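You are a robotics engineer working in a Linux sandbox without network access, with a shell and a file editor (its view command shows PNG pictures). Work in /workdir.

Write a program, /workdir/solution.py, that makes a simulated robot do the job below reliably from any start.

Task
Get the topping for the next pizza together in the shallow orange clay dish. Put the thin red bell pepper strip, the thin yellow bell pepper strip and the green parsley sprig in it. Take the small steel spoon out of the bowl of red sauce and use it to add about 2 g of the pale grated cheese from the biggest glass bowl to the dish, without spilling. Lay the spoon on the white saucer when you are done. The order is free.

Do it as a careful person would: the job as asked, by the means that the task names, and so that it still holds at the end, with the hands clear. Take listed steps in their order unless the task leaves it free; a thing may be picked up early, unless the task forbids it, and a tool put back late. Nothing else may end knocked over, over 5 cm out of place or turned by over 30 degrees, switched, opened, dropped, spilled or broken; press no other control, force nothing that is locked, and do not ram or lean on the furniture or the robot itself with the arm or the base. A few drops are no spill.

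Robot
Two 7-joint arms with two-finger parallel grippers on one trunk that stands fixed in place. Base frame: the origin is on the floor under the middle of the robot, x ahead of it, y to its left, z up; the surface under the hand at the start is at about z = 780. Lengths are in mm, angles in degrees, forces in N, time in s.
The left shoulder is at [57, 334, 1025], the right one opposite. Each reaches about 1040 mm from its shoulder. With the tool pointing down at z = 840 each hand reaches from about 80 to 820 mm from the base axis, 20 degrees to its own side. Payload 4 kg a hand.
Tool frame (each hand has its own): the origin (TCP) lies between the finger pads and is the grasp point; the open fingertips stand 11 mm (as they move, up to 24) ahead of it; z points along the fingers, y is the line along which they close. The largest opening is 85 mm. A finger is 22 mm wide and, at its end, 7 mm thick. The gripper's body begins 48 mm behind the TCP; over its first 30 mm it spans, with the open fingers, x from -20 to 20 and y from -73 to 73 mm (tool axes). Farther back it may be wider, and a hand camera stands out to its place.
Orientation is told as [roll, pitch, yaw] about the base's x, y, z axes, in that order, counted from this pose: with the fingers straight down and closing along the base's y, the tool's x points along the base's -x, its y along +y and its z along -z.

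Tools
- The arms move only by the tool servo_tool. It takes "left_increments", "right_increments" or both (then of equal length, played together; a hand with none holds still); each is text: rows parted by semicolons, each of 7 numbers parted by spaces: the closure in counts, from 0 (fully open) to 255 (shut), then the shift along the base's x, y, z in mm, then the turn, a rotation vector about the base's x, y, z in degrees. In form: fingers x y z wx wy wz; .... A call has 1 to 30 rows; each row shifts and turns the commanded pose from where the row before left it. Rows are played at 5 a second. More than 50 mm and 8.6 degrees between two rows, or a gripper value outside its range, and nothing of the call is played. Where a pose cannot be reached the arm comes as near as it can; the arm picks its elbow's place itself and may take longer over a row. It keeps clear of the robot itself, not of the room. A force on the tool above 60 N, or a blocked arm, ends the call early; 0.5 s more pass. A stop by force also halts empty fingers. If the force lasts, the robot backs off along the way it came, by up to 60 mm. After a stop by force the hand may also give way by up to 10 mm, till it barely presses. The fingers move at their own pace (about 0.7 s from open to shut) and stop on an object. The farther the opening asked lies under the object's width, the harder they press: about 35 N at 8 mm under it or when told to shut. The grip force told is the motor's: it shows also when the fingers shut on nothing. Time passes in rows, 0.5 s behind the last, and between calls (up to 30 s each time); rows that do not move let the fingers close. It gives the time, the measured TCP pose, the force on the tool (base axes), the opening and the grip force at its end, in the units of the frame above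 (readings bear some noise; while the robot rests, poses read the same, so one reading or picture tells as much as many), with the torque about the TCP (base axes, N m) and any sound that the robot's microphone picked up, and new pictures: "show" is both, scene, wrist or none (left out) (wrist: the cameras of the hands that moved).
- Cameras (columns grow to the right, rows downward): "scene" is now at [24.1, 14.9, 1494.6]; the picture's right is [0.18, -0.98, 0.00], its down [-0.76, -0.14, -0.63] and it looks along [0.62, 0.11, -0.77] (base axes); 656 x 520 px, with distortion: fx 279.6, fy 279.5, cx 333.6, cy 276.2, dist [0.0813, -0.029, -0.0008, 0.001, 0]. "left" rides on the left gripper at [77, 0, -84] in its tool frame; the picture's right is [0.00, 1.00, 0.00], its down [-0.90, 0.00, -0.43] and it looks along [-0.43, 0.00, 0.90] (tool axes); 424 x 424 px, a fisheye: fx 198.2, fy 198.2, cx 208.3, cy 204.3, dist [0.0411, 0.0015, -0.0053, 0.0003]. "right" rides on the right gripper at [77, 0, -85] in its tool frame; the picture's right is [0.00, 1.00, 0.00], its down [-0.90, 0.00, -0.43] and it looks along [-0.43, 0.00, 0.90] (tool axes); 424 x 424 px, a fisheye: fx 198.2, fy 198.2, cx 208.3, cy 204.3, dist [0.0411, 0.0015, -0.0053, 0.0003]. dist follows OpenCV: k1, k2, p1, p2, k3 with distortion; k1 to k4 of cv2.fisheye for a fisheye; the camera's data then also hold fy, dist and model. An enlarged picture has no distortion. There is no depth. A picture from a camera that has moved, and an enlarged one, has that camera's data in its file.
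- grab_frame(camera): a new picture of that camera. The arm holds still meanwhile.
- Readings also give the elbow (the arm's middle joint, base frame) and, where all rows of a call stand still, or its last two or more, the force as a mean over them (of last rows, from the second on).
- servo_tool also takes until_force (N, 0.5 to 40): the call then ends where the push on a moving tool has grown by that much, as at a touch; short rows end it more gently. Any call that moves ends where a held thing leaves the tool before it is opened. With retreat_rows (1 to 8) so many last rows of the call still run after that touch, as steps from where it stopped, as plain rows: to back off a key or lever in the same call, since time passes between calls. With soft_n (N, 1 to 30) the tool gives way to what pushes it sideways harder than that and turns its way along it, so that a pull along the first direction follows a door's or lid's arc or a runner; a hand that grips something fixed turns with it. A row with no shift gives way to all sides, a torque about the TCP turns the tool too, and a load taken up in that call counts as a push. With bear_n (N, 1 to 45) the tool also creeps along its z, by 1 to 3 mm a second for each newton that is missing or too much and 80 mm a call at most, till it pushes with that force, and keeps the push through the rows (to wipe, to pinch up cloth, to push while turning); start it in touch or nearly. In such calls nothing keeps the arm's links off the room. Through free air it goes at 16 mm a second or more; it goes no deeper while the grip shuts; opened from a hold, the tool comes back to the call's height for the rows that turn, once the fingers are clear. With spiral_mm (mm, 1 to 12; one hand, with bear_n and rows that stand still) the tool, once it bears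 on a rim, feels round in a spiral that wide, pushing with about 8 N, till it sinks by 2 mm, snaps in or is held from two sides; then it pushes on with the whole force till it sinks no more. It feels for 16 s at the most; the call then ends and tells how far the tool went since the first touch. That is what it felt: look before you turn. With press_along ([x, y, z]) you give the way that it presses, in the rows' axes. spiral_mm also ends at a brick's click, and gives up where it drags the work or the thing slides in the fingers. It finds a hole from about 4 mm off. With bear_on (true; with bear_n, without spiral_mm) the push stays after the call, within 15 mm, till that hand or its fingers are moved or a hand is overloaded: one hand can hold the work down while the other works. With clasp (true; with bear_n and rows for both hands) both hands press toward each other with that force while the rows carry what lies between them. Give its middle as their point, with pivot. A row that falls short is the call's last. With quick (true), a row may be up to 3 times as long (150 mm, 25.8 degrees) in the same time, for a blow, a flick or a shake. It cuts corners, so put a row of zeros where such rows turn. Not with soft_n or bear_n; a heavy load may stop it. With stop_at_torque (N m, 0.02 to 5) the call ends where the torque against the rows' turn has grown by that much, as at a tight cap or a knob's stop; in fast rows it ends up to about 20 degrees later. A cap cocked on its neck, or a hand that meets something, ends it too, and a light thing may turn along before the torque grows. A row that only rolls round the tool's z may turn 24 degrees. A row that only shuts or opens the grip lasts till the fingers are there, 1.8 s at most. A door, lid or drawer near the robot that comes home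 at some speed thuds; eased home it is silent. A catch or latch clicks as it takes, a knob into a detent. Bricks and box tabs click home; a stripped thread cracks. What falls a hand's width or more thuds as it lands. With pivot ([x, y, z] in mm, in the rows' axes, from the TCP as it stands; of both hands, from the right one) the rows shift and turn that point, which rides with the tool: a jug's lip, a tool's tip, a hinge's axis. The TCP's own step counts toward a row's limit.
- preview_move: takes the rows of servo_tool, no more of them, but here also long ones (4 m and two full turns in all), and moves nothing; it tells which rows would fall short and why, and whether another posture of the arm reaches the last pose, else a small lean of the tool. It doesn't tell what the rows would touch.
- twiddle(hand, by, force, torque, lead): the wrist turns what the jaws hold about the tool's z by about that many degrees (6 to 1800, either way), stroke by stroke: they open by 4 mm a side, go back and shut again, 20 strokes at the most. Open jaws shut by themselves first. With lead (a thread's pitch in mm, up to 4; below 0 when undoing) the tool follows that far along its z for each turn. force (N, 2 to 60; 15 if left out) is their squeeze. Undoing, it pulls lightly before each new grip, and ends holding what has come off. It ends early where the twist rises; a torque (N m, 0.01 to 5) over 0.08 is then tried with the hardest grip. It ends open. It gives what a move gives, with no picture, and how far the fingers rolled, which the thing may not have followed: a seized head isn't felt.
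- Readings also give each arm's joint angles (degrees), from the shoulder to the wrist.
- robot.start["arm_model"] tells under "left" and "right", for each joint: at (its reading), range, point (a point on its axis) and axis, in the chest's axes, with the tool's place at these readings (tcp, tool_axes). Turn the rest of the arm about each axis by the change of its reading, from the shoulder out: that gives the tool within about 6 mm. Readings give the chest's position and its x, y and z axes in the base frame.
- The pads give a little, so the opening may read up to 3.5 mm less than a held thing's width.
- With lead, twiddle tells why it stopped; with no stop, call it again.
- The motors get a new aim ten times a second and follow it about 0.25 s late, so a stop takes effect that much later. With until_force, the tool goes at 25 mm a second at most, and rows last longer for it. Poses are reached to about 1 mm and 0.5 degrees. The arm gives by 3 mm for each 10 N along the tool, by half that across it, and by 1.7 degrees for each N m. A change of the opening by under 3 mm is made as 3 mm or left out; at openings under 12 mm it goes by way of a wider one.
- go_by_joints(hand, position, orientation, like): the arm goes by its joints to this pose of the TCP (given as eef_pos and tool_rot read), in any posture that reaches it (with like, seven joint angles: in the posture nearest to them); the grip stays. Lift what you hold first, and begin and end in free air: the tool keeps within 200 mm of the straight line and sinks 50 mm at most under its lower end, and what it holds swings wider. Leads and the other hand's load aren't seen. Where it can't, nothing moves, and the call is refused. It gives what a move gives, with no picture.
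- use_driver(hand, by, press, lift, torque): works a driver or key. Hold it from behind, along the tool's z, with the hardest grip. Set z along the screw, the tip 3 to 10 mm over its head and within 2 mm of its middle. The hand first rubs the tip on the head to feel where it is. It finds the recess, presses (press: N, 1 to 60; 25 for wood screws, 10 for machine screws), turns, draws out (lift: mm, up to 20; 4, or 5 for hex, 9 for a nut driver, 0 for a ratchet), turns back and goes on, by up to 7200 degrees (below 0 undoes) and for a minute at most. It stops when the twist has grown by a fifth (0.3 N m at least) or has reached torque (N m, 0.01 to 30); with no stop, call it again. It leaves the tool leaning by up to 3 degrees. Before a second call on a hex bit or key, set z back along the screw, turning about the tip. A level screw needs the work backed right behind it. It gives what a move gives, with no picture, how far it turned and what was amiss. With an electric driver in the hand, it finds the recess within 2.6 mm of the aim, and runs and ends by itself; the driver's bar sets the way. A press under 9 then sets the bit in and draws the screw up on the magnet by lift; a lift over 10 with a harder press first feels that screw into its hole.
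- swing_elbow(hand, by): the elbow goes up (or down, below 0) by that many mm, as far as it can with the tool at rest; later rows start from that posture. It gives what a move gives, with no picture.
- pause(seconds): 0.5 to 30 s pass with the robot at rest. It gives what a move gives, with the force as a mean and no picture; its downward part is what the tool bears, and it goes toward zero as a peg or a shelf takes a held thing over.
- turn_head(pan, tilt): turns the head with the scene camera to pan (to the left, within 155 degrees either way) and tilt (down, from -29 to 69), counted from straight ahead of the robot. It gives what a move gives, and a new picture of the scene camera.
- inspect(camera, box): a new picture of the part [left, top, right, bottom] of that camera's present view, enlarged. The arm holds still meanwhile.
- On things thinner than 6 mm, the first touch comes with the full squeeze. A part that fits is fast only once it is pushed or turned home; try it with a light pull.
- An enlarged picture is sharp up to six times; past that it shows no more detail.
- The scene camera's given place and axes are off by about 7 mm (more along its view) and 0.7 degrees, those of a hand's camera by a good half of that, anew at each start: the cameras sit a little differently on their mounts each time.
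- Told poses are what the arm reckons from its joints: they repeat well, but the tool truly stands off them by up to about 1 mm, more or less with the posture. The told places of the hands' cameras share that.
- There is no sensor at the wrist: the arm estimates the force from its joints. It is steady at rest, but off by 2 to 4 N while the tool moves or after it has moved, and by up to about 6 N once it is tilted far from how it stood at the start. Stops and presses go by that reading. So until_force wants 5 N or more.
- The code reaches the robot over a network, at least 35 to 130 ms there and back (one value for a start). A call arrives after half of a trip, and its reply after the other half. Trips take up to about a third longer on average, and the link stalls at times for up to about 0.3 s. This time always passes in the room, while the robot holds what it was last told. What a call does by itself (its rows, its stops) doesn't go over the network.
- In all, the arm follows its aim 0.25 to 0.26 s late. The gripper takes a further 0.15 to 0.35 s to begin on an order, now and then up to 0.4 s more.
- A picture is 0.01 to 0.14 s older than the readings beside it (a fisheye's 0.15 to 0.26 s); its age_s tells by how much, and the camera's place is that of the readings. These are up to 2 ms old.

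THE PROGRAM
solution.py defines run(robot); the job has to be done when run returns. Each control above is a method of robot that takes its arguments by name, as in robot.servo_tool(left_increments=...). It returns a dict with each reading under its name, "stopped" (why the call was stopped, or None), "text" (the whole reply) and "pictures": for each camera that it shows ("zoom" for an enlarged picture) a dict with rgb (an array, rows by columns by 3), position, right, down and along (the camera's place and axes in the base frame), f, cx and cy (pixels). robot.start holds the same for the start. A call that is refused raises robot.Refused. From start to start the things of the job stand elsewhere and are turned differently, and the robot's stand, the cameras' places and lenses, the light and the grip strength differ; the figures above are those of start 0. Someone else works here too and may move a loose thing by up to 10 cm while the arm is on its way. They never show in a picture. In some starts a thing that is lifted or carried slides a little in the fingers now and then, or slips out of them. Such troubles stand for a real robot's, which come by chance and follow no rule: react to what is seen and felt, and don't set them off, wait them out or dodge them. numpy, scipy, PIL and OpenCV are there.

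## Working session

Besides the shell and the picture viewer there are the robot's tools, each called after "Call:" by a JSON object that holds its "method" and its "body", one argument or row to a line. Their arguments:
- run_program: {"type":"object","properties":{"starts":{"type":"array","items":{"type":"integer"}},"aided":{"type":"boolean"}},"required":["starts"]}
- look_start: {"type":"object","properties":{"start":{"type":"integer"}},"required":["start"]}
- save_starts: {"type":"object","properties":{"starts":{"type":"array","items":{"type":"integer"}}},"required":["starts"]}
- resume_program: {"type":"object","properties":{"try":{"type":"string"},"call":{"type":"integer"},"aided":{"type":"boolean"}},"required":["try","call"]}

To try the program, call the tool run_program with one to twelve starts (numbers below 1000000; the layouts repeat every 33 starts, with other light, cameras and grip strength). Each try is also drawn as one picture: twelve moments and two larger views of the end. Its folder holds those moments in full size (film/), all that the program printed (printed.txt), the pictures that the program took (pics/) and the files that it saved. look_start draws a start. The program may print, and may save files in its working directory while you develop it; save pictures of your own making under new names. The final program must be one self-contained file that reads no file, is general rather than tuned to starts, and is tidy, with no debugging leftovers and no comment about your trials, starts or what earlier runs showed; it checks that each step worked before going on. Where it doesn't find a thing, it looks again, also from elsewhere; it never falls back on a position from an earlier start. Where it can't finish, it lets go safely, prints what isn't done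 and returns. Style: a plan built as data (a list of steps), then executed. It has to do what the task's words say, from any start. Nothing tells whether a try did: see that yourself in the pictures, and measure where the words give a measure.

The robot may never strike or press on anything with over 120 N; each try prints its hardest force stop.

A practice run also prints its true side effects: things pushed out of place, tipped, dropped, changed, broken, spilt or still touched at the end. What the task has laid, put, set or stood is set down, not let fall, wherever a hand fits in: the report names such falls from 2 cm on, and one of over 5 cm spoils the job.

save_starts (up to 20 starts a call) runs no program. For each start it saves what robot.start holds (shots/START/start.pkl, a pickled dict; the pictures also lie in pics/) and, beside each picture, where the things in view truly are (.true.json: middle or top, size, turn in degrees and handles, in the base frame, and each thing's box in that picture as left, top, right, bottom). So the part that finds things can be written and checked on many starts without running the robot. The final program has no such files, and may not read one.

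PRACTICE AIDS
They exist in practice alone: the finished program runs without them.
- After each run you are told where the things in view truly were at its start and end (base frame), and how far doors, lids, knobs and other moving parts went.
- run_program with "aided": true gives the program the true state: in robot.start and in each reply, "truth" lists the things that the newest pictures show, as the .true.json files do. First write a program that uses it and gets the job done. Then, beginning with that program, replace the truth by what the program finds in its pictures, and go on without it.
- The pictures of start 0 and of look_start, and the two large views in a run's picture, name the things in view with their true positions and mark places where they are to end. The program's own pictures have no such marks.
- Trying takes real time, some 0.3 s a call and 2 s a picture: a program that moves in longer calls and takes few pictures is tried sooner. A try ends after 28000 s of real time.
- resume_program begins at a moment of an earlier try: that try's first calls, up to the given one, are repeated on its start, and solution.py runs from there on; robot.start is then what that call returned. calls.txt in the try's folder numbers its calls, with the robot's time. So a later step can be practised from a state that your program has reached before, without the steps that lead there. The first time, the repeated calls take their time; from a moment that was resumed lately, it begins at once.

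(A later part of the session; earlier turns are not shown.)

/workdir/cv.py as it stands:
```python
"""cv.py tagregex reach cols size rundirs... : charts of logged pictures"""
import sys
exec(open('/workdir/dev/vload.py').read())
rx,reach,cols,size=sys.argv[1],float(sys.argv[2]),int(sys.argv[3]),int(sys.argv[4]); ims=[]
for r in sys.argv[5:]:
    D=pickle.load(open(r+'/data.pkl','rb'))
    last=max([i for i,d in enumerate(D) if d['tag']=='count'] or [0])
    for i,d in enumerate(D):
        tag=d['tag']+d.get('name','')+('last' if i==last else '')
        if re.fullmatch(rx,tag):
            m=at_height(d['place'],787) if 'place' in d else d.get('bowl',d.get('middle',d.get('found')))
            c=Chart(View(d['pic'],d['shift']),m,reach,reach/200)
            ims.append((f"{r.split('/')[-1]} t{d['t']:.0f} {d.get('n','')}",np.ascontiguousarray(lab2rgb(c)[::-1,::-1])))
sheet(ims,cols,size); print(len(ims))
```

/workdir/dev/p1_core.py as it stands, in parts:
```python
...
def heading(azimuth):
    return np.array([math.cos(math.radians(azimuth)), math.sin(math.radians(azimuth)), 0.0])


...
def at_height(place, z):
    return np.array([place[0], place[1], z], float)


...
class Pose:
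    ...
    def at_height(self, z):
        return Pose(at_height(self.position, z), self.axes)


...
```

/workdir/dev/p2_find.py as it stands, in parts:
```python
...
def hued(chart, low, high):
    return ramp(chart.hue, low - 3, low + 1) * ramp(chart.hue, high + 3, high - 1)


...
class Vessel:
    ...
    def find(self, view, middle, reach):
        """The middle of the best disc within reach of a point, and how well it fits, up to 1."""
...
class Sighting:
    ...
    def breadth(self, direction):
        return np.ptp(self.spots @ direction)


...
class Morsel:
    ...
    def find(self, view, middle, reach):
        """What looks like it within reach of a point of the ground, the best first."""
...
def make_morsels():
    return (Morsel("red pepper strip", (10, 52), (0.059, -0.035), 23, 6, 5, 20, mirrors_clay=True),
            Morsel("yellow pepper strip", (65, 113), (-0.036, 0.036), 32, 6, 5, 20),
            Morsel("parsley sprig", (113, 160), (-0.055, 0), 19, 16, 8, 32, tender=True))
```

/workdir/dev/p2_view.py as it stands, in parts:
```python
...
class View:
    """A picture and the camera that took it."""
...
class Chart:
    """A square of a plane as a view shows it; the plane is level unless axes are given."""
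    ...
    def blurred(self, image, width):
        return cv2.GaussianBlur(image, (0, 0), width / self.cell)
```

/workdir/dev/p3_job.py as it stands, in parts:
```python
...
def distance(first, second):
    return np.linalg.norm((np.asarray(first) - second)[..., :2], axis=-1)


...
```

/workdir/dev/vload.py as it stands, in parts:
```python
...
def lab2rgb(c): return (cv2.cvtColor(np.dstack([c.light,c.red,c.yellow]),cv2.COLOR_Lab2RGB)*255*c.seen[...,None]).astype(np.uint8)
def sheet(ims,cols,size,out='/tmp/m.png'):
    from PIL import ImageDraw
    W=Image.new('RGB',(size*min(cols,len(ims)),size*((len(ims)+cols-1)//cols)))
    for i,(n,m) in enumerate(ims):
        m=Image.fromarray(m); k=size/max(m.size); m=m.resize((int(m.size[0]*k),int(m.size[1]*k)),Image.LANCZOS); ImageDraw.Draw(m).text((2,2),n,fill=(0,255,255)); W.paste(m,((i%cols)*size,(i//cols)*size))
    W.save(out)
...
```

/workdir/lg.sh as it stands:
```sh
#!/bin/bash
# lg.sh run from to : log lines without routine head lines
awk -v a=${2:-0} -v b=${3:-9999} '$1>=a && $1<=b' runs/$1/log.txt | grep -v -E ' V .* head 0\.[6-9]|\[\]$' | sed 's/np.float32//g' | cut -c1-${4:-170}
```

Call:
{"method": "run_program", "body": {
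  "starts": [33,34,35,36,37,38,39,40,41,43,44,45]
}}

```text
start 33: the program ran to its end; ended at 836 s after 547 calls; force stops 0; side effects: bell pepper strip was let fall 4 cm into its place; picture: runs/043_start33/film.png
truly, at the start (base frame, mm): bell pepper strip middle [384.0, 206.0, 782.0], turned -28.0 degrees; clay dish middle [590.0, -140.0, 793.0], turned -90.0 degrees; bell pepper strip middle [486.0, -59.0, 782.0], turned 100.0 degrees; parsley sprig middle [398.0, -5.0, 784.0], turned -61.0 degrees; small spoon middle [518.0, -324.0, 806.0], turned 126.0 degrees; grated cheese bowl middle [511.0, 73.0, 807.0], turned -55.0 degrees; saucer top [506.0, 334.0, 784.0], turned 150.0 degrees; pizza sauce bowl middle [530.0, -340.0, 799.0], turned 90.0 degrees; saucer middle [506.0, 334.0, 788.0], turned 150.0 degrees; diced tomato bowl middle [721.0, -228.0, 799.0], turned -90.0 degrees; sweetcorn bowl middle [705.0, -306.0, 799.0], turned -90.0 degrees; olive bowl middle [828.0, -254.0, 803.0], turned -90.0 degrees; pizza seasoning bowl middle [830.0, -84.0, 795.0], turned -90.0 degrees; chilli flake bowl middle [773.0, 18.0, 795.0], turned -90.0 degrees; pan support middle [853.0, 366.0, 883.0], turned -90.0 degrees; oregano bowl middle [835.0, -23.0, 795.0], turned -90.0 degrees
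truly, at the end (base frame, mm): bell pepper strip middle [402.0, 118.0, 783.0], turned -81.0 degrees; clay dish middle [590.0, -140.0, 793.0], turned -90.0 degrees; bell pepper strip middle [632.0, -130.0, 789.0], turned -161.0 degrees; parsley sprig middle [583.0, -156.0, 790.0], turned 85.0 degrees; small spoon middle [491.0, 348.0, 792.0], turned 147.0 degrees; grated cheese bowl middle [511.0, 73.0, 807.0], turned -55.0 degrees; saucer top [506.0, 334.0, 784.0], turned 150.0 degrees; pizza sauce bowl middle [531.0, -340.0, 799.0], turned 89.0 degrees; saucer middle [506.0, 334.0, 788.0], turned 150.0 degrees; bread slice middle [776.0, -476.0, 813.0]; sweetcorn bowl middle [705.0, -306.0, 799.0], turned -90.0 degrees
Setback in 'put the yellow pepper strip in the dish': the right arm was stopped in row 11 (right hand): the held thing left the tool; the commanded pose is now the measured one
Setback in 'put the yellow pepper strip in the dish': it is not to be seen
Setback in 'put the yellow pepper strip in the dish': it is not to be seen
Setback in 'put the yellow pepper strip in the dish': it is not to be seen
Setback in 'put the yellow pepper strip in the dish': it is not to be seen
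Setback in 'put the yellow pepper strip in the dish': it is not to be seen
Setback in 'put the yellow pepper strip in the dish': it is not to be seen
Not done: put the yellow pepper strip in the dish
time 835.6 counts [0, 5, 10, 17] loads [5, 4, 5]

start 34: the program ran to its end; ended at 348 s after 263 calls; force stops 0; side effects: none; picture: runs/043_start34/film.png
truly, at the start (base frame, mm): bell pepper strip middle [427.0, 167.0, 782.0], turned -55.0 degrees; clay dish middle [590.0, -90.0, 793.0], turned -90.0 degrees; parsley sprig middle [375.0, -378.0, 784.0], turned 85.0 degrees; small spoon middle [518.0, -274.0, 806.0], turned 126.0 degrees; grated cheese bowl middle [543.0, 85.0, 807.0], turned 29.0 degrees; saucer top [593.0, 351.0, 784.0], turned -158.0 degrees; pizza sauce bowl middle [530.0, -290.0, 799.0], turned 90.0 degrees; sweetcorn bowl middle [705.0, -256.0, 799.0], turned -90.0 degrees; saucer middle [593.0, 351.0, 788.0], turned -158.0 degrees; diced tomato bowl middle [721.0, -178.0, 799.0], turned -90.0 degrees; chilli flake bowl middle [773.0, 68.0, 795.0], turned -90.0 degrees; bread slice middle [776.0, -426.0, 813.0]; bread slice middle [794.0, -408.0, 800.0]; serving board middle [814.0, -394.0, 788.0], turned -61.0 degrees
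truly, at the end (base frame, mm): bell pepper strip middle [576.0, -70.0, 787.0], turned -152.0 degrees; clay dish middle [590.0, -90.0, 793.0], turned -90.0 degrees; bell pepper strip middle [622.0, -92.0, 791.0], turned 0.0 degrees; parsley sprig middle [573.0, -113.0, 790.0], turned 89.0 degrees; small spoon middle [581.0, 354.0, 790.0], turned 156.0 degrees; grated cheese bowl middle [543.0, 85.0, 807.0], turned 29.0 degrees; saucer top [593.0, 351.0, 784.0], turned -158.0 degrees; saucer middle [593.0, 351.0, 788.0], turned -158.0 degrees; pizza sauce bowl middle [530.0, -290.0, 799.0], turned 90.0 degrees; bread slice middle [776.0, -426.0, 813.0]
Setback in 'put the parsley sprig in the dish': the right arm was stopped in row 6 (right hand): the held thing left the tool; the commanded pose is now the measured one
The topping is in the dish and the spoon on the saucer.
time 348.0 counts [0, 9, 9, 11, 14] loads [12, 1, 2, 1]

start 35: the program ran to its end; ended at 261 s after 192 calls; force stops 0; side effects: none; picture: runs/043_start35/film.png
truly, at the start (base frame, mm): bell pepper strip middle [546.0, 175.0, 782.0], turned -69.0 degrees; clay dish middle [576.0, -133.0, 793.0], turned 1.0 degrees; bell pepper strip middle [368.0, -265.0, 782.0], turned 72.0 degrees; parsley sprig middle [390.0, -73.0, 784.0], turned 133.0 degrees; small spoon middle [518.0, -324.0, 806.0], turned 126.0 degrees; grated cheese bowl middle [604.0, 85.0, 807.0], turned -84.0 degrees; saucer top [548.0, 376.0, 784.0], turned 111.0 degrees; pizza sauce bowl middle [530.0, -340.0, 799.0], turned 90.0 degrees; saucer middle [548.0, 376.0, 788.0], turned 111.0 degrees; diced tomato bowl middle [721.0, -228.0, 799.0], turned -90.0 degrees; sweetcorn bowl middle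 [705.0, -306.0, 799.0], turned -90.0 degrees
truly, at the end (base frame, mm): bell pepper strip middle [564.0, -113.0, 790.0], turned -46.0 degrees; clay dish middle [576.0, -133.0, 793.0], turned 1.0 degrees; bell pepper strip middle [607.0, -129.0, 788.0], turned 138.0 degrees; parsley sprig middle [561.0, -159.0, 788.0], turned 9.0 degrees; small spoon middle [535.0, 380.0, 790.0], turned 162.0 degrees; grated cheese bowl middle [604.0, 85.0, 807.0], turned -84.0 degrees; saucer top [548.0, 376.0, 784.0], turned 111.0 degrees; saucer middle [548.0, 376.0, 788.0], turned 111.0 degrees; pizza sauce bowl middle [531.0, -340.0, 799.0], turned 89.0 degrees; bread slice middle [776.0, -476.0, 813.0]; sweetcorn bowl middle [705.0, -306.0, 799.0], turned -90.0 degrees
The topping is in the dish and the spoon on the saucer.
time 260.3 counts [0, 10, 15] loads [10, 5]

start 36: the program ran to its end; ended at 337 s after 235 calls; force stops 0; side effects: none; picture: runs/043_start36/film.png
truly, at the start (base frame, mm): bell pepper strip middle [384.0, -79.0, 782.0], turned -46.0 degrees; clay dish middle [540.0, -140.0, 793.0], turned -90.0 degrees; parsley sprig middle [409.0, -398.0, 784.0], turned 177.0 degrees; small spoon middle [468.0, -324.0, 806.0], turned 126.0 degrees; grated cheese bowl middle [462.0, 107.0, 807.0], turned -136.0 degrees; saucer top [502.0, 292.0, 784.0], turned -155.0 degrees; pizza sauce bowl middle [480.0, -340.0, 799.0], turned 90.0 degrees; sweetcorn bowl middle [655.0, -306.0, 799.0], turned -90.0 degrees; saucer middle [502.0, 292.0, 788.0], turned -155.0 degrees; diced tomato bowl middle [671.0, -228.0, 799.0], turned -90.0 degrees; bread slice middle [726.0, -476.0, 813.0]; chilli flake bowl middle [723.0, 18.0,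 795.0], turned -90.0 degrees; bread slice middle [744.0, -458.0, 800.0]; serving board middle [764.0, -444.0, 788.0], turned -61.0 degrees
truly, at the end (base frame, mm): bell pepper strip middle [532.0, -122.0, 789.0], turned -142.0 degrees; clay dish middle [540.0, -140.0, 793.0], turned -90.0 degrees; bell pepper strip middle [564.0, -138.0, 789.0], turned -162.0 degrees; parsley sprig middle [514.0, -163.0, 788.0], turned -178.0 degrees; small spoon middle [491.0, 300.0, 790.0], turned 144.0 degrees; grated cheese bowl middle [462.0, 107.0, 807.0], turned -136.0 degrees; saucer top [502.0, 292.0, 784.0], turned -155.0 degrees; pizza sauce bowl middle [480.0, -340.0, 799.0], turned 90.0 degrees; saucer middle [502.0, 292.0, 788.0], turned -155.0 degrees; bread slice middle [726.0, -476.0, 813.0]; sweetcorn bowl middle [655.0, -306.0, 799.0], turned -90.0 degrees; bread slice middle [744.0, -458.0, 800.0]; serving board middle [764.0, -444.0, 788.0], turned -61.0 degrees; pan support middle [803.0, 366.0, 883.0], turned -90.0 degrees
The topping is in the dish and the spoon on the saucer.
time 336.1 counts [0, 3, 10, 13, 15] loads [3, 7, 3, 3]

start 37: the program ran to its end; ended at 350 s after 240 calls; force stops 0; side effects: none; picture: runs/043_start37/film.png
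truly, at the start (base frame, mm): clay dish middle [640.0, -140.0, 793.0], turned -90.0 degrees; bell pepper strip middle [440.0, -44.0, 782.0], turned 68.0 degrees; parsley sprig middle [513.0, -439.0, 784.0], turned 106.0 degrees; small spoon middle [568.0, -324.0, 806.0], turned 126.0 degrees; grated cheese bowl middle [579.0, 46.0, 807.0], turned -93.0 degrees; saucer top [535.0, 317.0, 784.0], turned -4.0 degrees; pizza sauce bowl middle [580.0, -340.0, 799.0], turned 90.0 degrees; sweetcorn bowl middle [755.0, -306.0, 799.0], turned -90.0 degrees; diced tomato bowl middle [771.0, -228.0, 799.0], turned -90.0 degrees; saucer middle [535.0, 317.0, 788.0], turned -4.0 degrees; bread slice middle [826.0, -476.0, 813.0]; bread slice middle [844.0, -458.0, 800.0]; serving board middle [864.0, -444.0, 788.0], turned -60.0 degrees; olive bowl middle [878.0, -254.0, 803.0], turned -90.0 degrees
truly, at the end (base frame, mm): bell pepper strip middle [630.0, -122.0, 790.0], turned 143.0 degrees; clay dish middle [640.0, -140.0, 793.0], turned -90.0 degrees; bell pepper strip middle [662.0, -135.0, 787.0], turned -155.0 degrees; parsley sprig middle [627.0, -165.0, 788.0], turned 12.0 degrees; small spoon middle [523.0, 323.0, 790.0], turned 148.0 degrees; grated cheese bowl middle [579.0, 46.0, 807.0], turned -93.0 degrees; saucer top [535.0, 317.0, 784.0], turned -4.0 degrees; pizza sauce bowl middle [580.0, -340.0, 799.0], turned 89.0 degrees; saucer middle [535.0, 317.0, 788.0], turned -4.0 degrees
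Setback in 'put the red pepper strip in the dish': the left arm was stopped in row 13 (left hand): the held thing left the tool; the commanded pose is now the measured one
The topping is in the dish and the spoon on the saucer.
time 349.3 counts [0, 5, 13, 15] loads [5, 7, 2]

start 38: the program ran to its end; ended at 245 s after 192 calls; force stops 0; side effects: none; picture: runs/043_start38/film.png
truly, at the start (base frame, mm): bell pepper strip middle [535.0, 193.0, 782.0], turned 24.0 degrees; clay dish middle [528.0, -110.0, 793.0], turned -91.0 degrees; bell pepper strip middle [363.0, -85.0, 782.0], turned 178.0 degrees; parsley sprig middle [320.0, -266.0, 784.0], turned -150.0 degrees; small spoon middle [468.0, -274.0, 806.0], turned 126.0 degrees; grated cheese bowl middle [546.0, 86.0, 807.0], turned 39.0 degrees; saucer top [408.0, 289.0, 784.0], turned 77.0 degrees; pizza sauce bowl middle [480.0, -290.0, 799.0], turned 90.0 degrees; saucer middle [408.0, 289.0, 788.0], turned 77.0 degrees; sweetcorn bowl middle [655.0, -256.0, 799.0], turned -90.0 degrees; diced tomato bowl middle [671.0, -178.0, 799.0], turned -90.0 degrees; chilli flake bowl middle [723.0, 68.0, 795.0], turned -90.0 degrees
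truly, at the end (base frame, mm): bell pepper strip middle [504.0, -92.0, 791.0], turned 131.0 degrees; clay dish middle [528.0, -110.0, 793.0], turned -91.0 degrees; bell pepper strip middle [552.0, -108.0, 789.0], turned 26.0 degrees; parsley sprig middle [514.0, -132.0, 788.0], turned -60.0 degrees; small spoon middle [401.0, 297.0, 790.0], turned 126.0 degrees; grated cheese bowl middle [546.0, 86.0, 807.0], turned 39.0 degrees; saucer top [408.0, 289.0, 784.0], turned 77.0 degrees; pizza sauce bowl middle [480.0, -290.0, 799.0], turned 89.0 degrees; saucer middle [408.0, 289.0, 788.0], turned 77.0 degrees; bread slice middle [726.0, -426.0, 813.0]; bread slice middle [744.0, -408.0, 800.0]; serving board middle [764.0, -394.0, 788.0], turned -61.0 degrees; pan support middle [803.0, 416.0, 883.0], turned -90.0 degrees; sweetcorn bowl middle [655.0, -256.0, 799.0], turned -90.0 degrees; frying pan middle [864.0, 476.0, 929.0], turned 46.0 degrees
Setback in 'put the yellow pepper strip in the dish': the left arm was stopped in row 29 (left hand): the held thing left the tool; the commanded pose is now the measured one
The topping is in the dish and the spoon on the saucer.
time 244.7 counts [0, 5, 14] loads [7, 6]

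start 39: the program ran to its end; ended at 269 s after 197 calls; force stops 0; side effects: none; picture: runs/043_start39/film.png
truly, at the start (base frame, mm): bell pepper strip middle [412.0, 222.0, 782.0], turned 74.0 degrees; clay dish middle [473.0, -159.0, 793.0], turned 18.0 degrees; bell pepper strip middle [399.0, 124.0, 782.0], turned -156.0 degrees; parsley sprig middle [379.0, -381.0, 784.0], turned 146.0 degrees; small spoon middle [518.0, -324.0, 806.0], turned 126.0 degrees; grated cheese bowl middle [593.0, 35.0, 807.0], turned 43.0 degrees; saucer top [570.0, 236.0, 784.0], turned 135.0 degrees; pizza sauce bowl middle [530.0, -340.0, 799.0], turned 90.0 degrees; saucer middle [570.0, 236.0, 788.0], turned 135.0 degrees; sweetcorn bowl middle [705.0, -306.0, 799.0], turned -90.0 degrees; diced tomato bowl middle [721.0, -228.0, 799.0], turned -90.0 degrees; olive bowl middle [828.0, -255.0, 803.0], turned -90.0 degrees; chilli flake bowl middle [773.0, 18.0, 795.0], turned -90.0 degrees; bread slice middle [776.0, -476.0, 813.0]; pizza seasoning bowl middle [830.0, -85.0, 795.0], turned -90.0 degrees; bread slice middle [794.0, -458.0, 800.0]
truly, at the end (base frame, mm): bell pepper strip middle [460.0, -139.0, 789.0], turned 102.0 degrees; clay dish middle [473.0, -159.0, 793.0], turned 18.0 degrees; bell pepper strip middle [500.0, -162.0, 792.0], turned -46.0 degrees; parsley sprig middle [463.0, -183.0, 788.0], turned 47.0 degrees; small spoon middle [559.0, 246.0, 791.0], turned 139.0 degrees; grated cheese bowl middle [593.0, 35.0, 807.0], turned 43.0 degrees; saucer top [570.0, 236.0, 784.0], turned 135.0 degrees; pizza sauce bowl middle [530.0, -340.0, 799.0], turned 89.0 degrees; saucer middle [570.0, 236.0, 788.0], turned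 135.0 degrees; bread slice middle [776.0, -476.0, 813.0]; sweetcorn bowl middle [705.0, -306.0, 799.0], turned -90.0 degrees
The topping is in the dish and the spoon on the saucer.
time 268.3 counts [0, 8, 15] loads [10, 7]

start 40: the program ran to its end; ended at 296 s after 226 calls; force stops 0; side effects: none; picture: runs/043_start40/film.png
truly, at the start (base frame, mm): bell pepper strip middle [495.0, -19.0, 782.0], turned -26.0 degrees; clay dish middle [640.0, -40.0, 793.0], turned -90.0 degrees; bell pepper strip middle [424.0, 53.0, 782.0], turned 34.0 degrees; parsley sprig middle [572.0, -324.0, 784.0], turned 82.0 degrees; small spoon middle [568.0, -224.0, 806.0], turned 126.0 degrees; grated cheese bowl middle [667.0, 147.0, 807.0], turned -51.0 degrees; saucer top [473.0, 367.0, 784.0], turned 12.0 degrees; pizza sauce bowl middle [580.0, -240.0, 799.0], turned 90.0 degrees; saucer middle [473.0, 367.0, 788.0], turned 12.0 degrees; sweetcorn bowl middle [755.0, -206.0, 799.0], turned -90.0 degrees
truly, at the end (base frame, mm): bell pepper strip middle [630.0, -18.0, 787.0], turned -151.0 degrees; clay dish middle [640.0, -40.0, 793.0], turned -90.0 degrees; bell pepper strip middle [682.0, -41.0, 789.0], turned 137.0 degrees; parsley sprig middle [628.0, -60.0, 789.0], turned 39.0 degrees; small spoon middle [459.0, 375.0, 791.0], turned 149.0 degrees; grated cheese bowl middle [667.0, 147.0, 807.0], turned -51.0 degrees; saucer top [473.0, 367.0, 784.0], turned 12.0 degrees; saucer middle [473.0, 367.0, 788.0], turned 12.0 degrees; pizza sauce bowl middle [580.0, -240.0, 799.0], turned 90.0 degrees
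The topping is in the dish and the spoon on the saucer.
time 296.0 counts [0, 8, 7, 13, 16] loads [10, 0, 5, 5]

start 41: the program ran to its end; ended at 287 s after 213 calls; force stops 0; side effects: none; picture: runs/043_start41/film.png
truly, at the start (base frame, mm): bell pepper strip middle [462.0, 123.0, 782.0], turned -152.0 degrees; clay dish middle [496.0, -144.0, 793.0], turned 6.0 degrees; parsley sprig middle [363.0, -53.0, 784.0], turned 71.0 degrees; small spoon middle [518.0, -324.0, 806.0], turned 126.0 degrees; grated cheese bowl middle [575.0, 112.0, 807.0], turned -38.0 degrees; saucer top [532.0, 389.0, 784.0], turned 142.0 degrees; pizza sauce bowl middle [530.0, -340.0, 799.0], turned 90.0 degrees; saucer middle [532.0, 389.0, 788.0], turned 142.0 degrees; sweetcorn bowl middle [705.0, -306.0, 799.0], turned -90.0 degrees; diced tomato bowl middle [721.0, -228.0, 799.0], turned -90.0 degrees; olive bowl middle [828.0, -255.0, 803.0], turned -90.0 degrees; pan support middle [853.0, 366.0, 883.0], turned -90.0 degrees; chilli flake bowl middle [773.0, 18.0, 795.0], turned -90.0 degrees; bread slice middle [776.0, -476.0, 813.0]; bread slice middle [794.0, -458.0, 800.0]; serving board middle [814.0, -444.0, 788.0], turned -61.0 degrees
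truly, at the end (base frame, mm): bell pepper strip middle [488.0, -123.0, 787.0], turned -47.0 degrees; clay dish middle [496.0, -144.0, 793.0], turned 6.0 degrees; bell pepper strip middle [499.0, -156.0, 790.0], turned 14.0 degrees; parsley sprig middle [483.0, -165.0, 789.0], turned 28.0 degrees; small spoon middle [520.0, 394.0, 790.0], turned 160.0 degrees; grated cheese bowl middle [575.0, 112.0, 807.0], turned -38.0 degrees; saucer top [532.0, 389.0, 784.0], turned 142.0 degrees; saucer middle [532.0, 389.0, 788.0], turned 142.0 degrees; pizza sauce bowl middle [531.0, -341.0, 799.0], turned 89.0 degrees; bread slice middle [776.0, -476.0, 813.0]; sweetcorn bowl middle [705.0, -306.0, 799.0], turned -90.0 degrees
The topping is in the dish and the spoon on the saucer.
time 287.1 counts [0, 4, 12, 15] loads [5, 10, 2]

start 43: the program ran to its end; ended at 296 s after 213 calls; force stops 0; side effects: pepper strip does not stay where it was left; picture: runs/043_start43/film.png
truly, at the start (base frame, mm): clay dish middle [629.0, -159.0, 793.0], turned 176.0 degrees; parsley sprig middle [450.0, -321.0, 784.0], turned 12.0 degrees; grated cheese bowl middle [506.0, 66.0, 807.0], turned -157.0 degrees; saucer top [567.0, 344.0, 784.0], turned 161.0 degrees; pizza sauce bowl middle [580.0, -340.0, 799.0], turned 90.0 degrees; saucer middle [567.0, 344.0, 788.0], turned 161.0 degrees
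truly, at the end (base frame, mm): bell pepper strip middle [623.0, -131.0, 788.0], turned -45.0 degrees; clay dish middle [629.0, -159.0, 793.0], turned 176.0 degrees; bell pepper strip middle [672.0, -149.0, 791.0], turned -161.0 degrees; parsley sprig middle [616.0, -167.0, 789.0], turned -6.0 degrees; small spoon middle [556.0, 354.0, 790.0], turned 149.0 degrees; grated cheese bowl middle [506.0, 66.0, 807.0], turned -157.0 degrees; saucer top [567.0, 344.0, 784.0], turned 161.0 degrees; pizza sauce bowl middle [580.0, -340.0, 799.0], turned 89.0 degrees; saucer middle [567.0, 344.0, 788.0], turned 161.0 degrees
The topping is in the dish and the spoon on the saucer.
time 295.3 counts [0, 6, 13, 19] loads [5, 10, 3]

start 44: the program ran to its end; ended at 294 s after 229 calls; force stops 0; side effects: none; picture: runs/043_start44/film.png
truly, at the start (base frame, mm): bell pepper strip middle [460.0, 29.0, 782.0], turned -139.0 degrees; clay dish middle [590.0, -40.0, 793.0], turned -90.0 degrees; small spoon middle [518.0, -224.0, 806.0], turned 126.0 degrees; grated cheese bowl middle [480.0, 265.0, 807.0], turned 93.0 degrees; saucer top [563.0, 469.0, 784.0], turned 113.0 degrees; pizza sauce bowl middle [530.0, -240.0, 799.0], turned 90.0 degrees; sweetcorn bowl middle [705.0, -206.0, 799.0], turned -90.0 degrees; diced tomato bowl middle [721.0, -128.0, 799.0], turned -90.0 degrees
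truly, at the end (base frame, mm): bell pepper strip middle [576.0, -15.0, 790.0], turned -153.0 degrees; clay dish middle [590.0, -40.0, 793.0], turned -90.0 degrees; bell pepper strip middle [616.0, -42.0, 790.0], turned 26.0 degrees; parsley sprig middle [580.0, -61.0, 788.0], turned 122.0 degrees; small spoon middle [549.0, 471.0, 790.0], turned 168.0 degrees; grated cheese bowl middle [480.0, 265.0, 807.0], turned 93.0 degrees; saucer top [563.0, 469.0, 784.0], turned 113.0 degrees; saucer middle [563.0, 469.0, 788.0], turned 113.0 degrees; pizza sauce bowl middle [530.0, -240.0, 799.0], turned 90.0 degrees
Setback in 'put the yellow pepper strip in the dish': the left arm was stopped in row 13 (left hand): the held thing left the tool; the commanded pose is now the measured one
The topping is in the dish and the spoon on the saucer.
time 293.7 counts [0, 9, 17] loads [11, 6]

start 45: the program ran to its end; ended at 279 s after 214 calls; force stops 0; side effects: bell pepper strip was let fall 3 cm into its place; picture: runs/043_start45/film.png
truly, at the start (base frame, mm): bell pepper strip middle [326.0, 74.0, 782.0], turned 74.0 degrees; clay dish middle [540.0, -140.0, 793.0], turned -90.0 degrees; bell pepper strip middle [382.0, -232.0, 782.0], turned -168.0 degrees; parsley sprig middle [426.0, -238.0, 784.0], turned 19.0 degrees; small spoon middle [468.0, -324.0, 806.0], turned 126.0 degrees; grated cheese bowl middle [473.0, 71.0, 807.0], turned -44.0 degrees; saucer top [389.0, 375.0, 784.0], turned 77.0 degrees; pizza sauce bowl middle [480.0, -340.0, 799.0], turned 90.0 degrees; sweetcorn bowl middle [655.0, -306.0, 799.0], turned -90.0 degrees; diced tomato bowl middle [671.0, -228.0, 799.0], turned -90.0 degrees; olive bowl middle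 [778.0, -255.0, 803.0], turned -90.0 degrees; saucer middle [389.0, 375.0, 788.0], turned 77.0 degrees; bread slice middle [726.0, -476.0, 813.0]; bread slice middle [744.0, -458.0, 800.0]; serving board middle [764.0, -444.0, 788.0], turned -61.0 degrees; pizza seasoning bowl middle [780.0, -85.0, 795.0], turned -90.0 degrees
truly, at the end (base frame, mm): bell pepper strip middle [534.0, -113.0, 788.0], turned 137.0 degrees; clay dish middle [540.0, -140.0, 793.0], turned -90.0 degrees; bell pepper strip middle [524.0, -164.0, 788.0], turned -87.0 degrees; parsley sprig middle [534.0, -157.0, 790.0], turned 106.0 degrees; small spoon middle [383.0, 386.0, 790.0], turned 136.0 degrees; grated cheese bowl middle [473.0, 71.0, 807.0], turned -44.0 degrees; saucer top [389.0, 375.0, 784.0], turned 77.0 degrees; saucer middle [389.0, 375.0, 788.0], turned 77.0 degrees; pizza sauce bowl middle [481.0, -341.0, 799.0], turned 89.0 degrees; bread slice middle [726.0, -476.0, 813.0]; sweetcorn bowl middle [655.0, -306.0, 799.0], turned -90.0 degrees; bread slice middle [744.0, -458.0, 800.0]; serving board middle [764.0, -444.0, 788.0], turned -61.0 degrees; pan support middle [803.0, 366.0, 883.0], turned -90.0 degrees
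Setback in 'put the red pepper strip in the dish': the left arm was stopped in row 14 (left hand): the held thing left the tool; the commanded pose is now the measured one
The topping is in the dish and the spoon on the saucer.
time 278.8 counts [0, 4, 10, 15] loads [4, 5, 5]
```

```bash
cd /workdir
./lg.sh 043_start33 205 330 200 | head -50; ./lg.sh 043_start43 190 300 200; python cv.py "morselyellow.*" 60 8 240 runs/043_start33
```

```text
 206.7 grip right 16.0 -> 16.1 0.0 z 817.5
 216.4 JOINTS right [-59.  19. -43.  89.  13.  78. 135.] [-60.  19. -43.  89.  13.  78. 135.]
 216.4 M red pepper strip head [((0.42), [633.5, -131.2], -162, None)]
 216.4 == put the yellow pepper strip in the dish
 217.6 M yellow pepper strip head [(1.0, [387.3, 200.9], 152, None)]
 217.6 M yellow pepper strip head [(1.0, [387.3, 201.0], 152, None)]
 217.6 G right az 152 room 50 clear 53
 224.3 M yellow pepper strip hand [(0.99, [382.6, 206.4], 151, None)]
 224.3 G right az 151 room 50 clear 53
 225.4 M yellow pepper strip hand [(0.97, [383.5, 206.6], 151, None)]
 230.7 stopped: stopped in row 10 (right hand): the force on the tool changed by as much as was asked; the commanded pose now lies on the row's line, as far along as the tool got
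 235.0 grip right 3.5 -> 5.5 7.9 z 804.7
 235.0 WAY [[384, 207, 823], [424, 20, 823], [580, -120, 823]]
 239.1 stopped: stopped in row 11 (right hand): the held thing left the tool; the commanded pose is now the measured one
 239.1 SETBACK the right arm was stopped in row 11 (right hand): the held thing left the tool; the commanded pose is now the measured one
 247.6 JOINTS right [-58.  18. -41.  89.  12.  78. 136.] [-60.  19. -43.  89.  13.  78. 135.]
 250.1 M yellow pepper strip head [(0.99, [405.1, 114.4], 99, None)]
 250.1 M yellow pepper strip head [(0.99, [405.3, 114.4], 98, None)]
 250.1 G right az 99 room 55 clear 17
 264.3 G right az 98 room 55 clear 17
 269.4 M yellow pepper strip hand [(0.15, [402.1, 118.9], 98, None)]
 283.1 M yellow pepper strip hand [(0.62, [406.3, 113.6], 98, None)]
 283.1 G left az -82 room 33 clear 15
 308.2 M yellow pepper strip hand [(0.89, [402.1, 123.1], 99, None)]
 308.2 G right az 99 room 56 clear 17
 312.1 M yellow pepper strip hand [(0.26, [401.8, 117.6], 99, None)]
 321.8 JOINTS right [-59.  19. -42.  88.  13.  78. 135.] [-60.  19. -43.  89.  13.  78. 135.]
 325.3 M yellow pepper strip hand [(0.76, [402.3, 121.6], 99, None)]
 325.3 G right az 99 room 56 clear 17
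 190.7 M red pepper strip hand [(0.99, [586.5, -43.2], 157, None)]
 196.1 stopped: stopped in row 10 (right hand): the force on the tool changed by as much as was asked; the commanded pose now lies on the row's line, as far along as the tool got
 199.1 grip right 3.5 -> 6.1 7.5 z 805.4
 199.1 WAY [[586, -43, 823], [620, -100, 823], [654, -158, 823]]
 205.9 V clay dish hand 0.59 err None at [631.0, -159.0]
 210.7 grip right 16.0 -> 16.0 0.0 z 817.2
 218.2 DARK True
 218.2 == put the yellow pepper strip in the dish
 219.7 M yellow pepper strip head [(1.0, [663.4, 145.8], -138, None)]
 219.7 M yellow pepper strip head [(1.0, [663.2, 145.8], -137, None)]
 219.7 M yellow pepper strip head [((0.57), [732.3, -514.1], 120, None)]
 219.7 G left az -138 room 49 clear 81
 225.1 M yellow pepper strip hand [(0.92, [663.5, 145.0], -137, None)]
 225.1 G left az -137 room 49 clear 80
 227.2 M yellow pepper strip hand [(0.93, [662.8, 144.4], -137, None)]
 232.9 stopped: stopped in row 10 (left hand): the force on the tool changed by as much as was asked; the commanded pose now lies on the row's line, as far along as the tool got
 237.6 grip left 3.5 -> 6.1 4.2 z 805.1
 237.6 WAY [[662, 144, 823], [630, -60, 823], [618, -137, 823]]
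 243.7 V clay dish hand 0.69 err None at [631.0, -159.0]
 248.6 grip left 16.0 -> 16.0 0.0 z 818.2
 257.6 M yellow pepper strip head [(0.97, [623.0, -130.5], 136, None)]
 257.6 == put the parsley sprig in the dish
 259.0 M parsley sprig head [(0.97, [450.8, -321.2], 153, None)]
 259.0 G right az 63 room 30 clear 32
 263.9 M parsley sprig hand [(0.89, [451.3, -319.3], 119, None)]
 263.9 G right az 29 room 30 clear 50
 266.0 M parsley sprig hand [(0.89, [450.2, -320.6], 96, None)]
 271.6 stopped: stopped in row 11 (right hand): the force on the tool changed by as much as was asked; the commanded pose now lies on the row's line, as far along as the tool got
 274.0 M parsley sprig hand [(0.94, [449.9, -320.7], 92, None)]
 274.0 BREADTH 17.9 None F [-0.6, 1.5, -0.2]
 276.6 grip right 13.0 -> 17.9 9.0 z 805.5
 276.6 WAY [[450, -320, 823], [510, -270, 823], [618, -179, 823]]
 280.9 V clay dish hand 0.81 err None at [630.0, -159.0]
 286.1 grip right 28.0 -> 27.5 0.0 z 818.0
 295.3 JOINTS right [-59.  19. -42.  89.  13.  78. 135.] [-60.  19. -43.  88.  13.  78. 135.]
 295.3 M parsley sprig head [(0.94, [615.8, -166.1], 147, None)]
93
```

View /workdir/runs/043_start33/film.png

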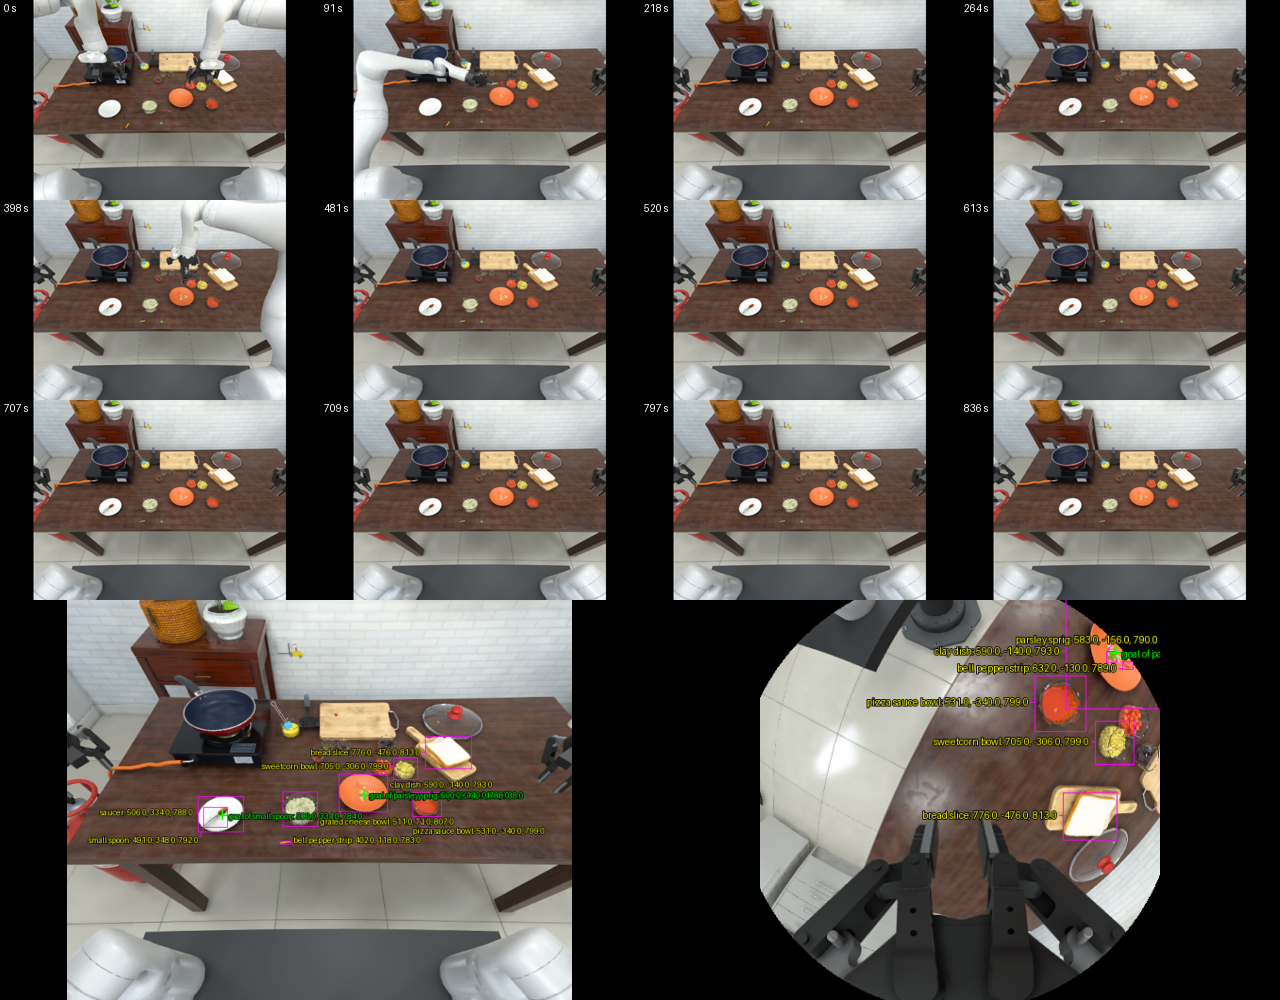

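```bash
cd /workdir && cat > /tmp/t.py <<'EOF'
exec(open('/workdir/dev/vload.py').read())
D=[d for d in pickle.load(open('runs/043_start33/data.pkl','rb')) if d['tag']=='morsel' and 'yellow' in d['name']]
ims=[]; m=make_morsels()[1]
for d in D:
    if round(d['t']) not in (224,225,257,258,269,283,308,312,289,290,291) : continue
    v=View(d['pic'],d['shift']); mid=np.array([402,118,782.]) if d['t']>240 else np.array([384,206,782.])
    if distance(mid,d['middle'])>130: continue
    c=Chart(v,mid,45,0.5)
    st=(m.tint[0]*c.red+m.tint[1]*c.yellow)*hued(c,*m.hues)
    print(d['t'],v.camera.position.round(),st.max().round(2),[ (round(s.fit,2),s.place.round(),len(s.spots)/4,s.breadth(heading(s.azimuth)).round(1),s.breadth(heading(s.azimuth+90)).round(1)) for s in m.find(v,at_height(mid,780),40)])
    i=np.unravel_index(c.blurred(c.chroma,1).argmax(),c.chroma.shape); print('   lab',c.light[i],c.red[i],c.yellow[i],c.hue[i])
    ims.append((f"t{d['t']:.0f}",np.ascontiguousarray(lab2rgb(c)[::-1,::-1])))
    ims.append(("str",np.ascontiguousarray(np.dstack([np.clip(st*100,0,255).astype(np.uint8)]*3)[::-1,::-1])))
sheet(ims,6,260)
EOF
python /tmp/t.py
```

```text
Traceback (most recent call last):
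  File "/tmp/t.py", line 7, in <module>
    if distance(mid,d['middle'])>130: continue
       ^^^^^^^^
NameError: name 'distance' is not defined. Did you mean: 'isinstance'?
```

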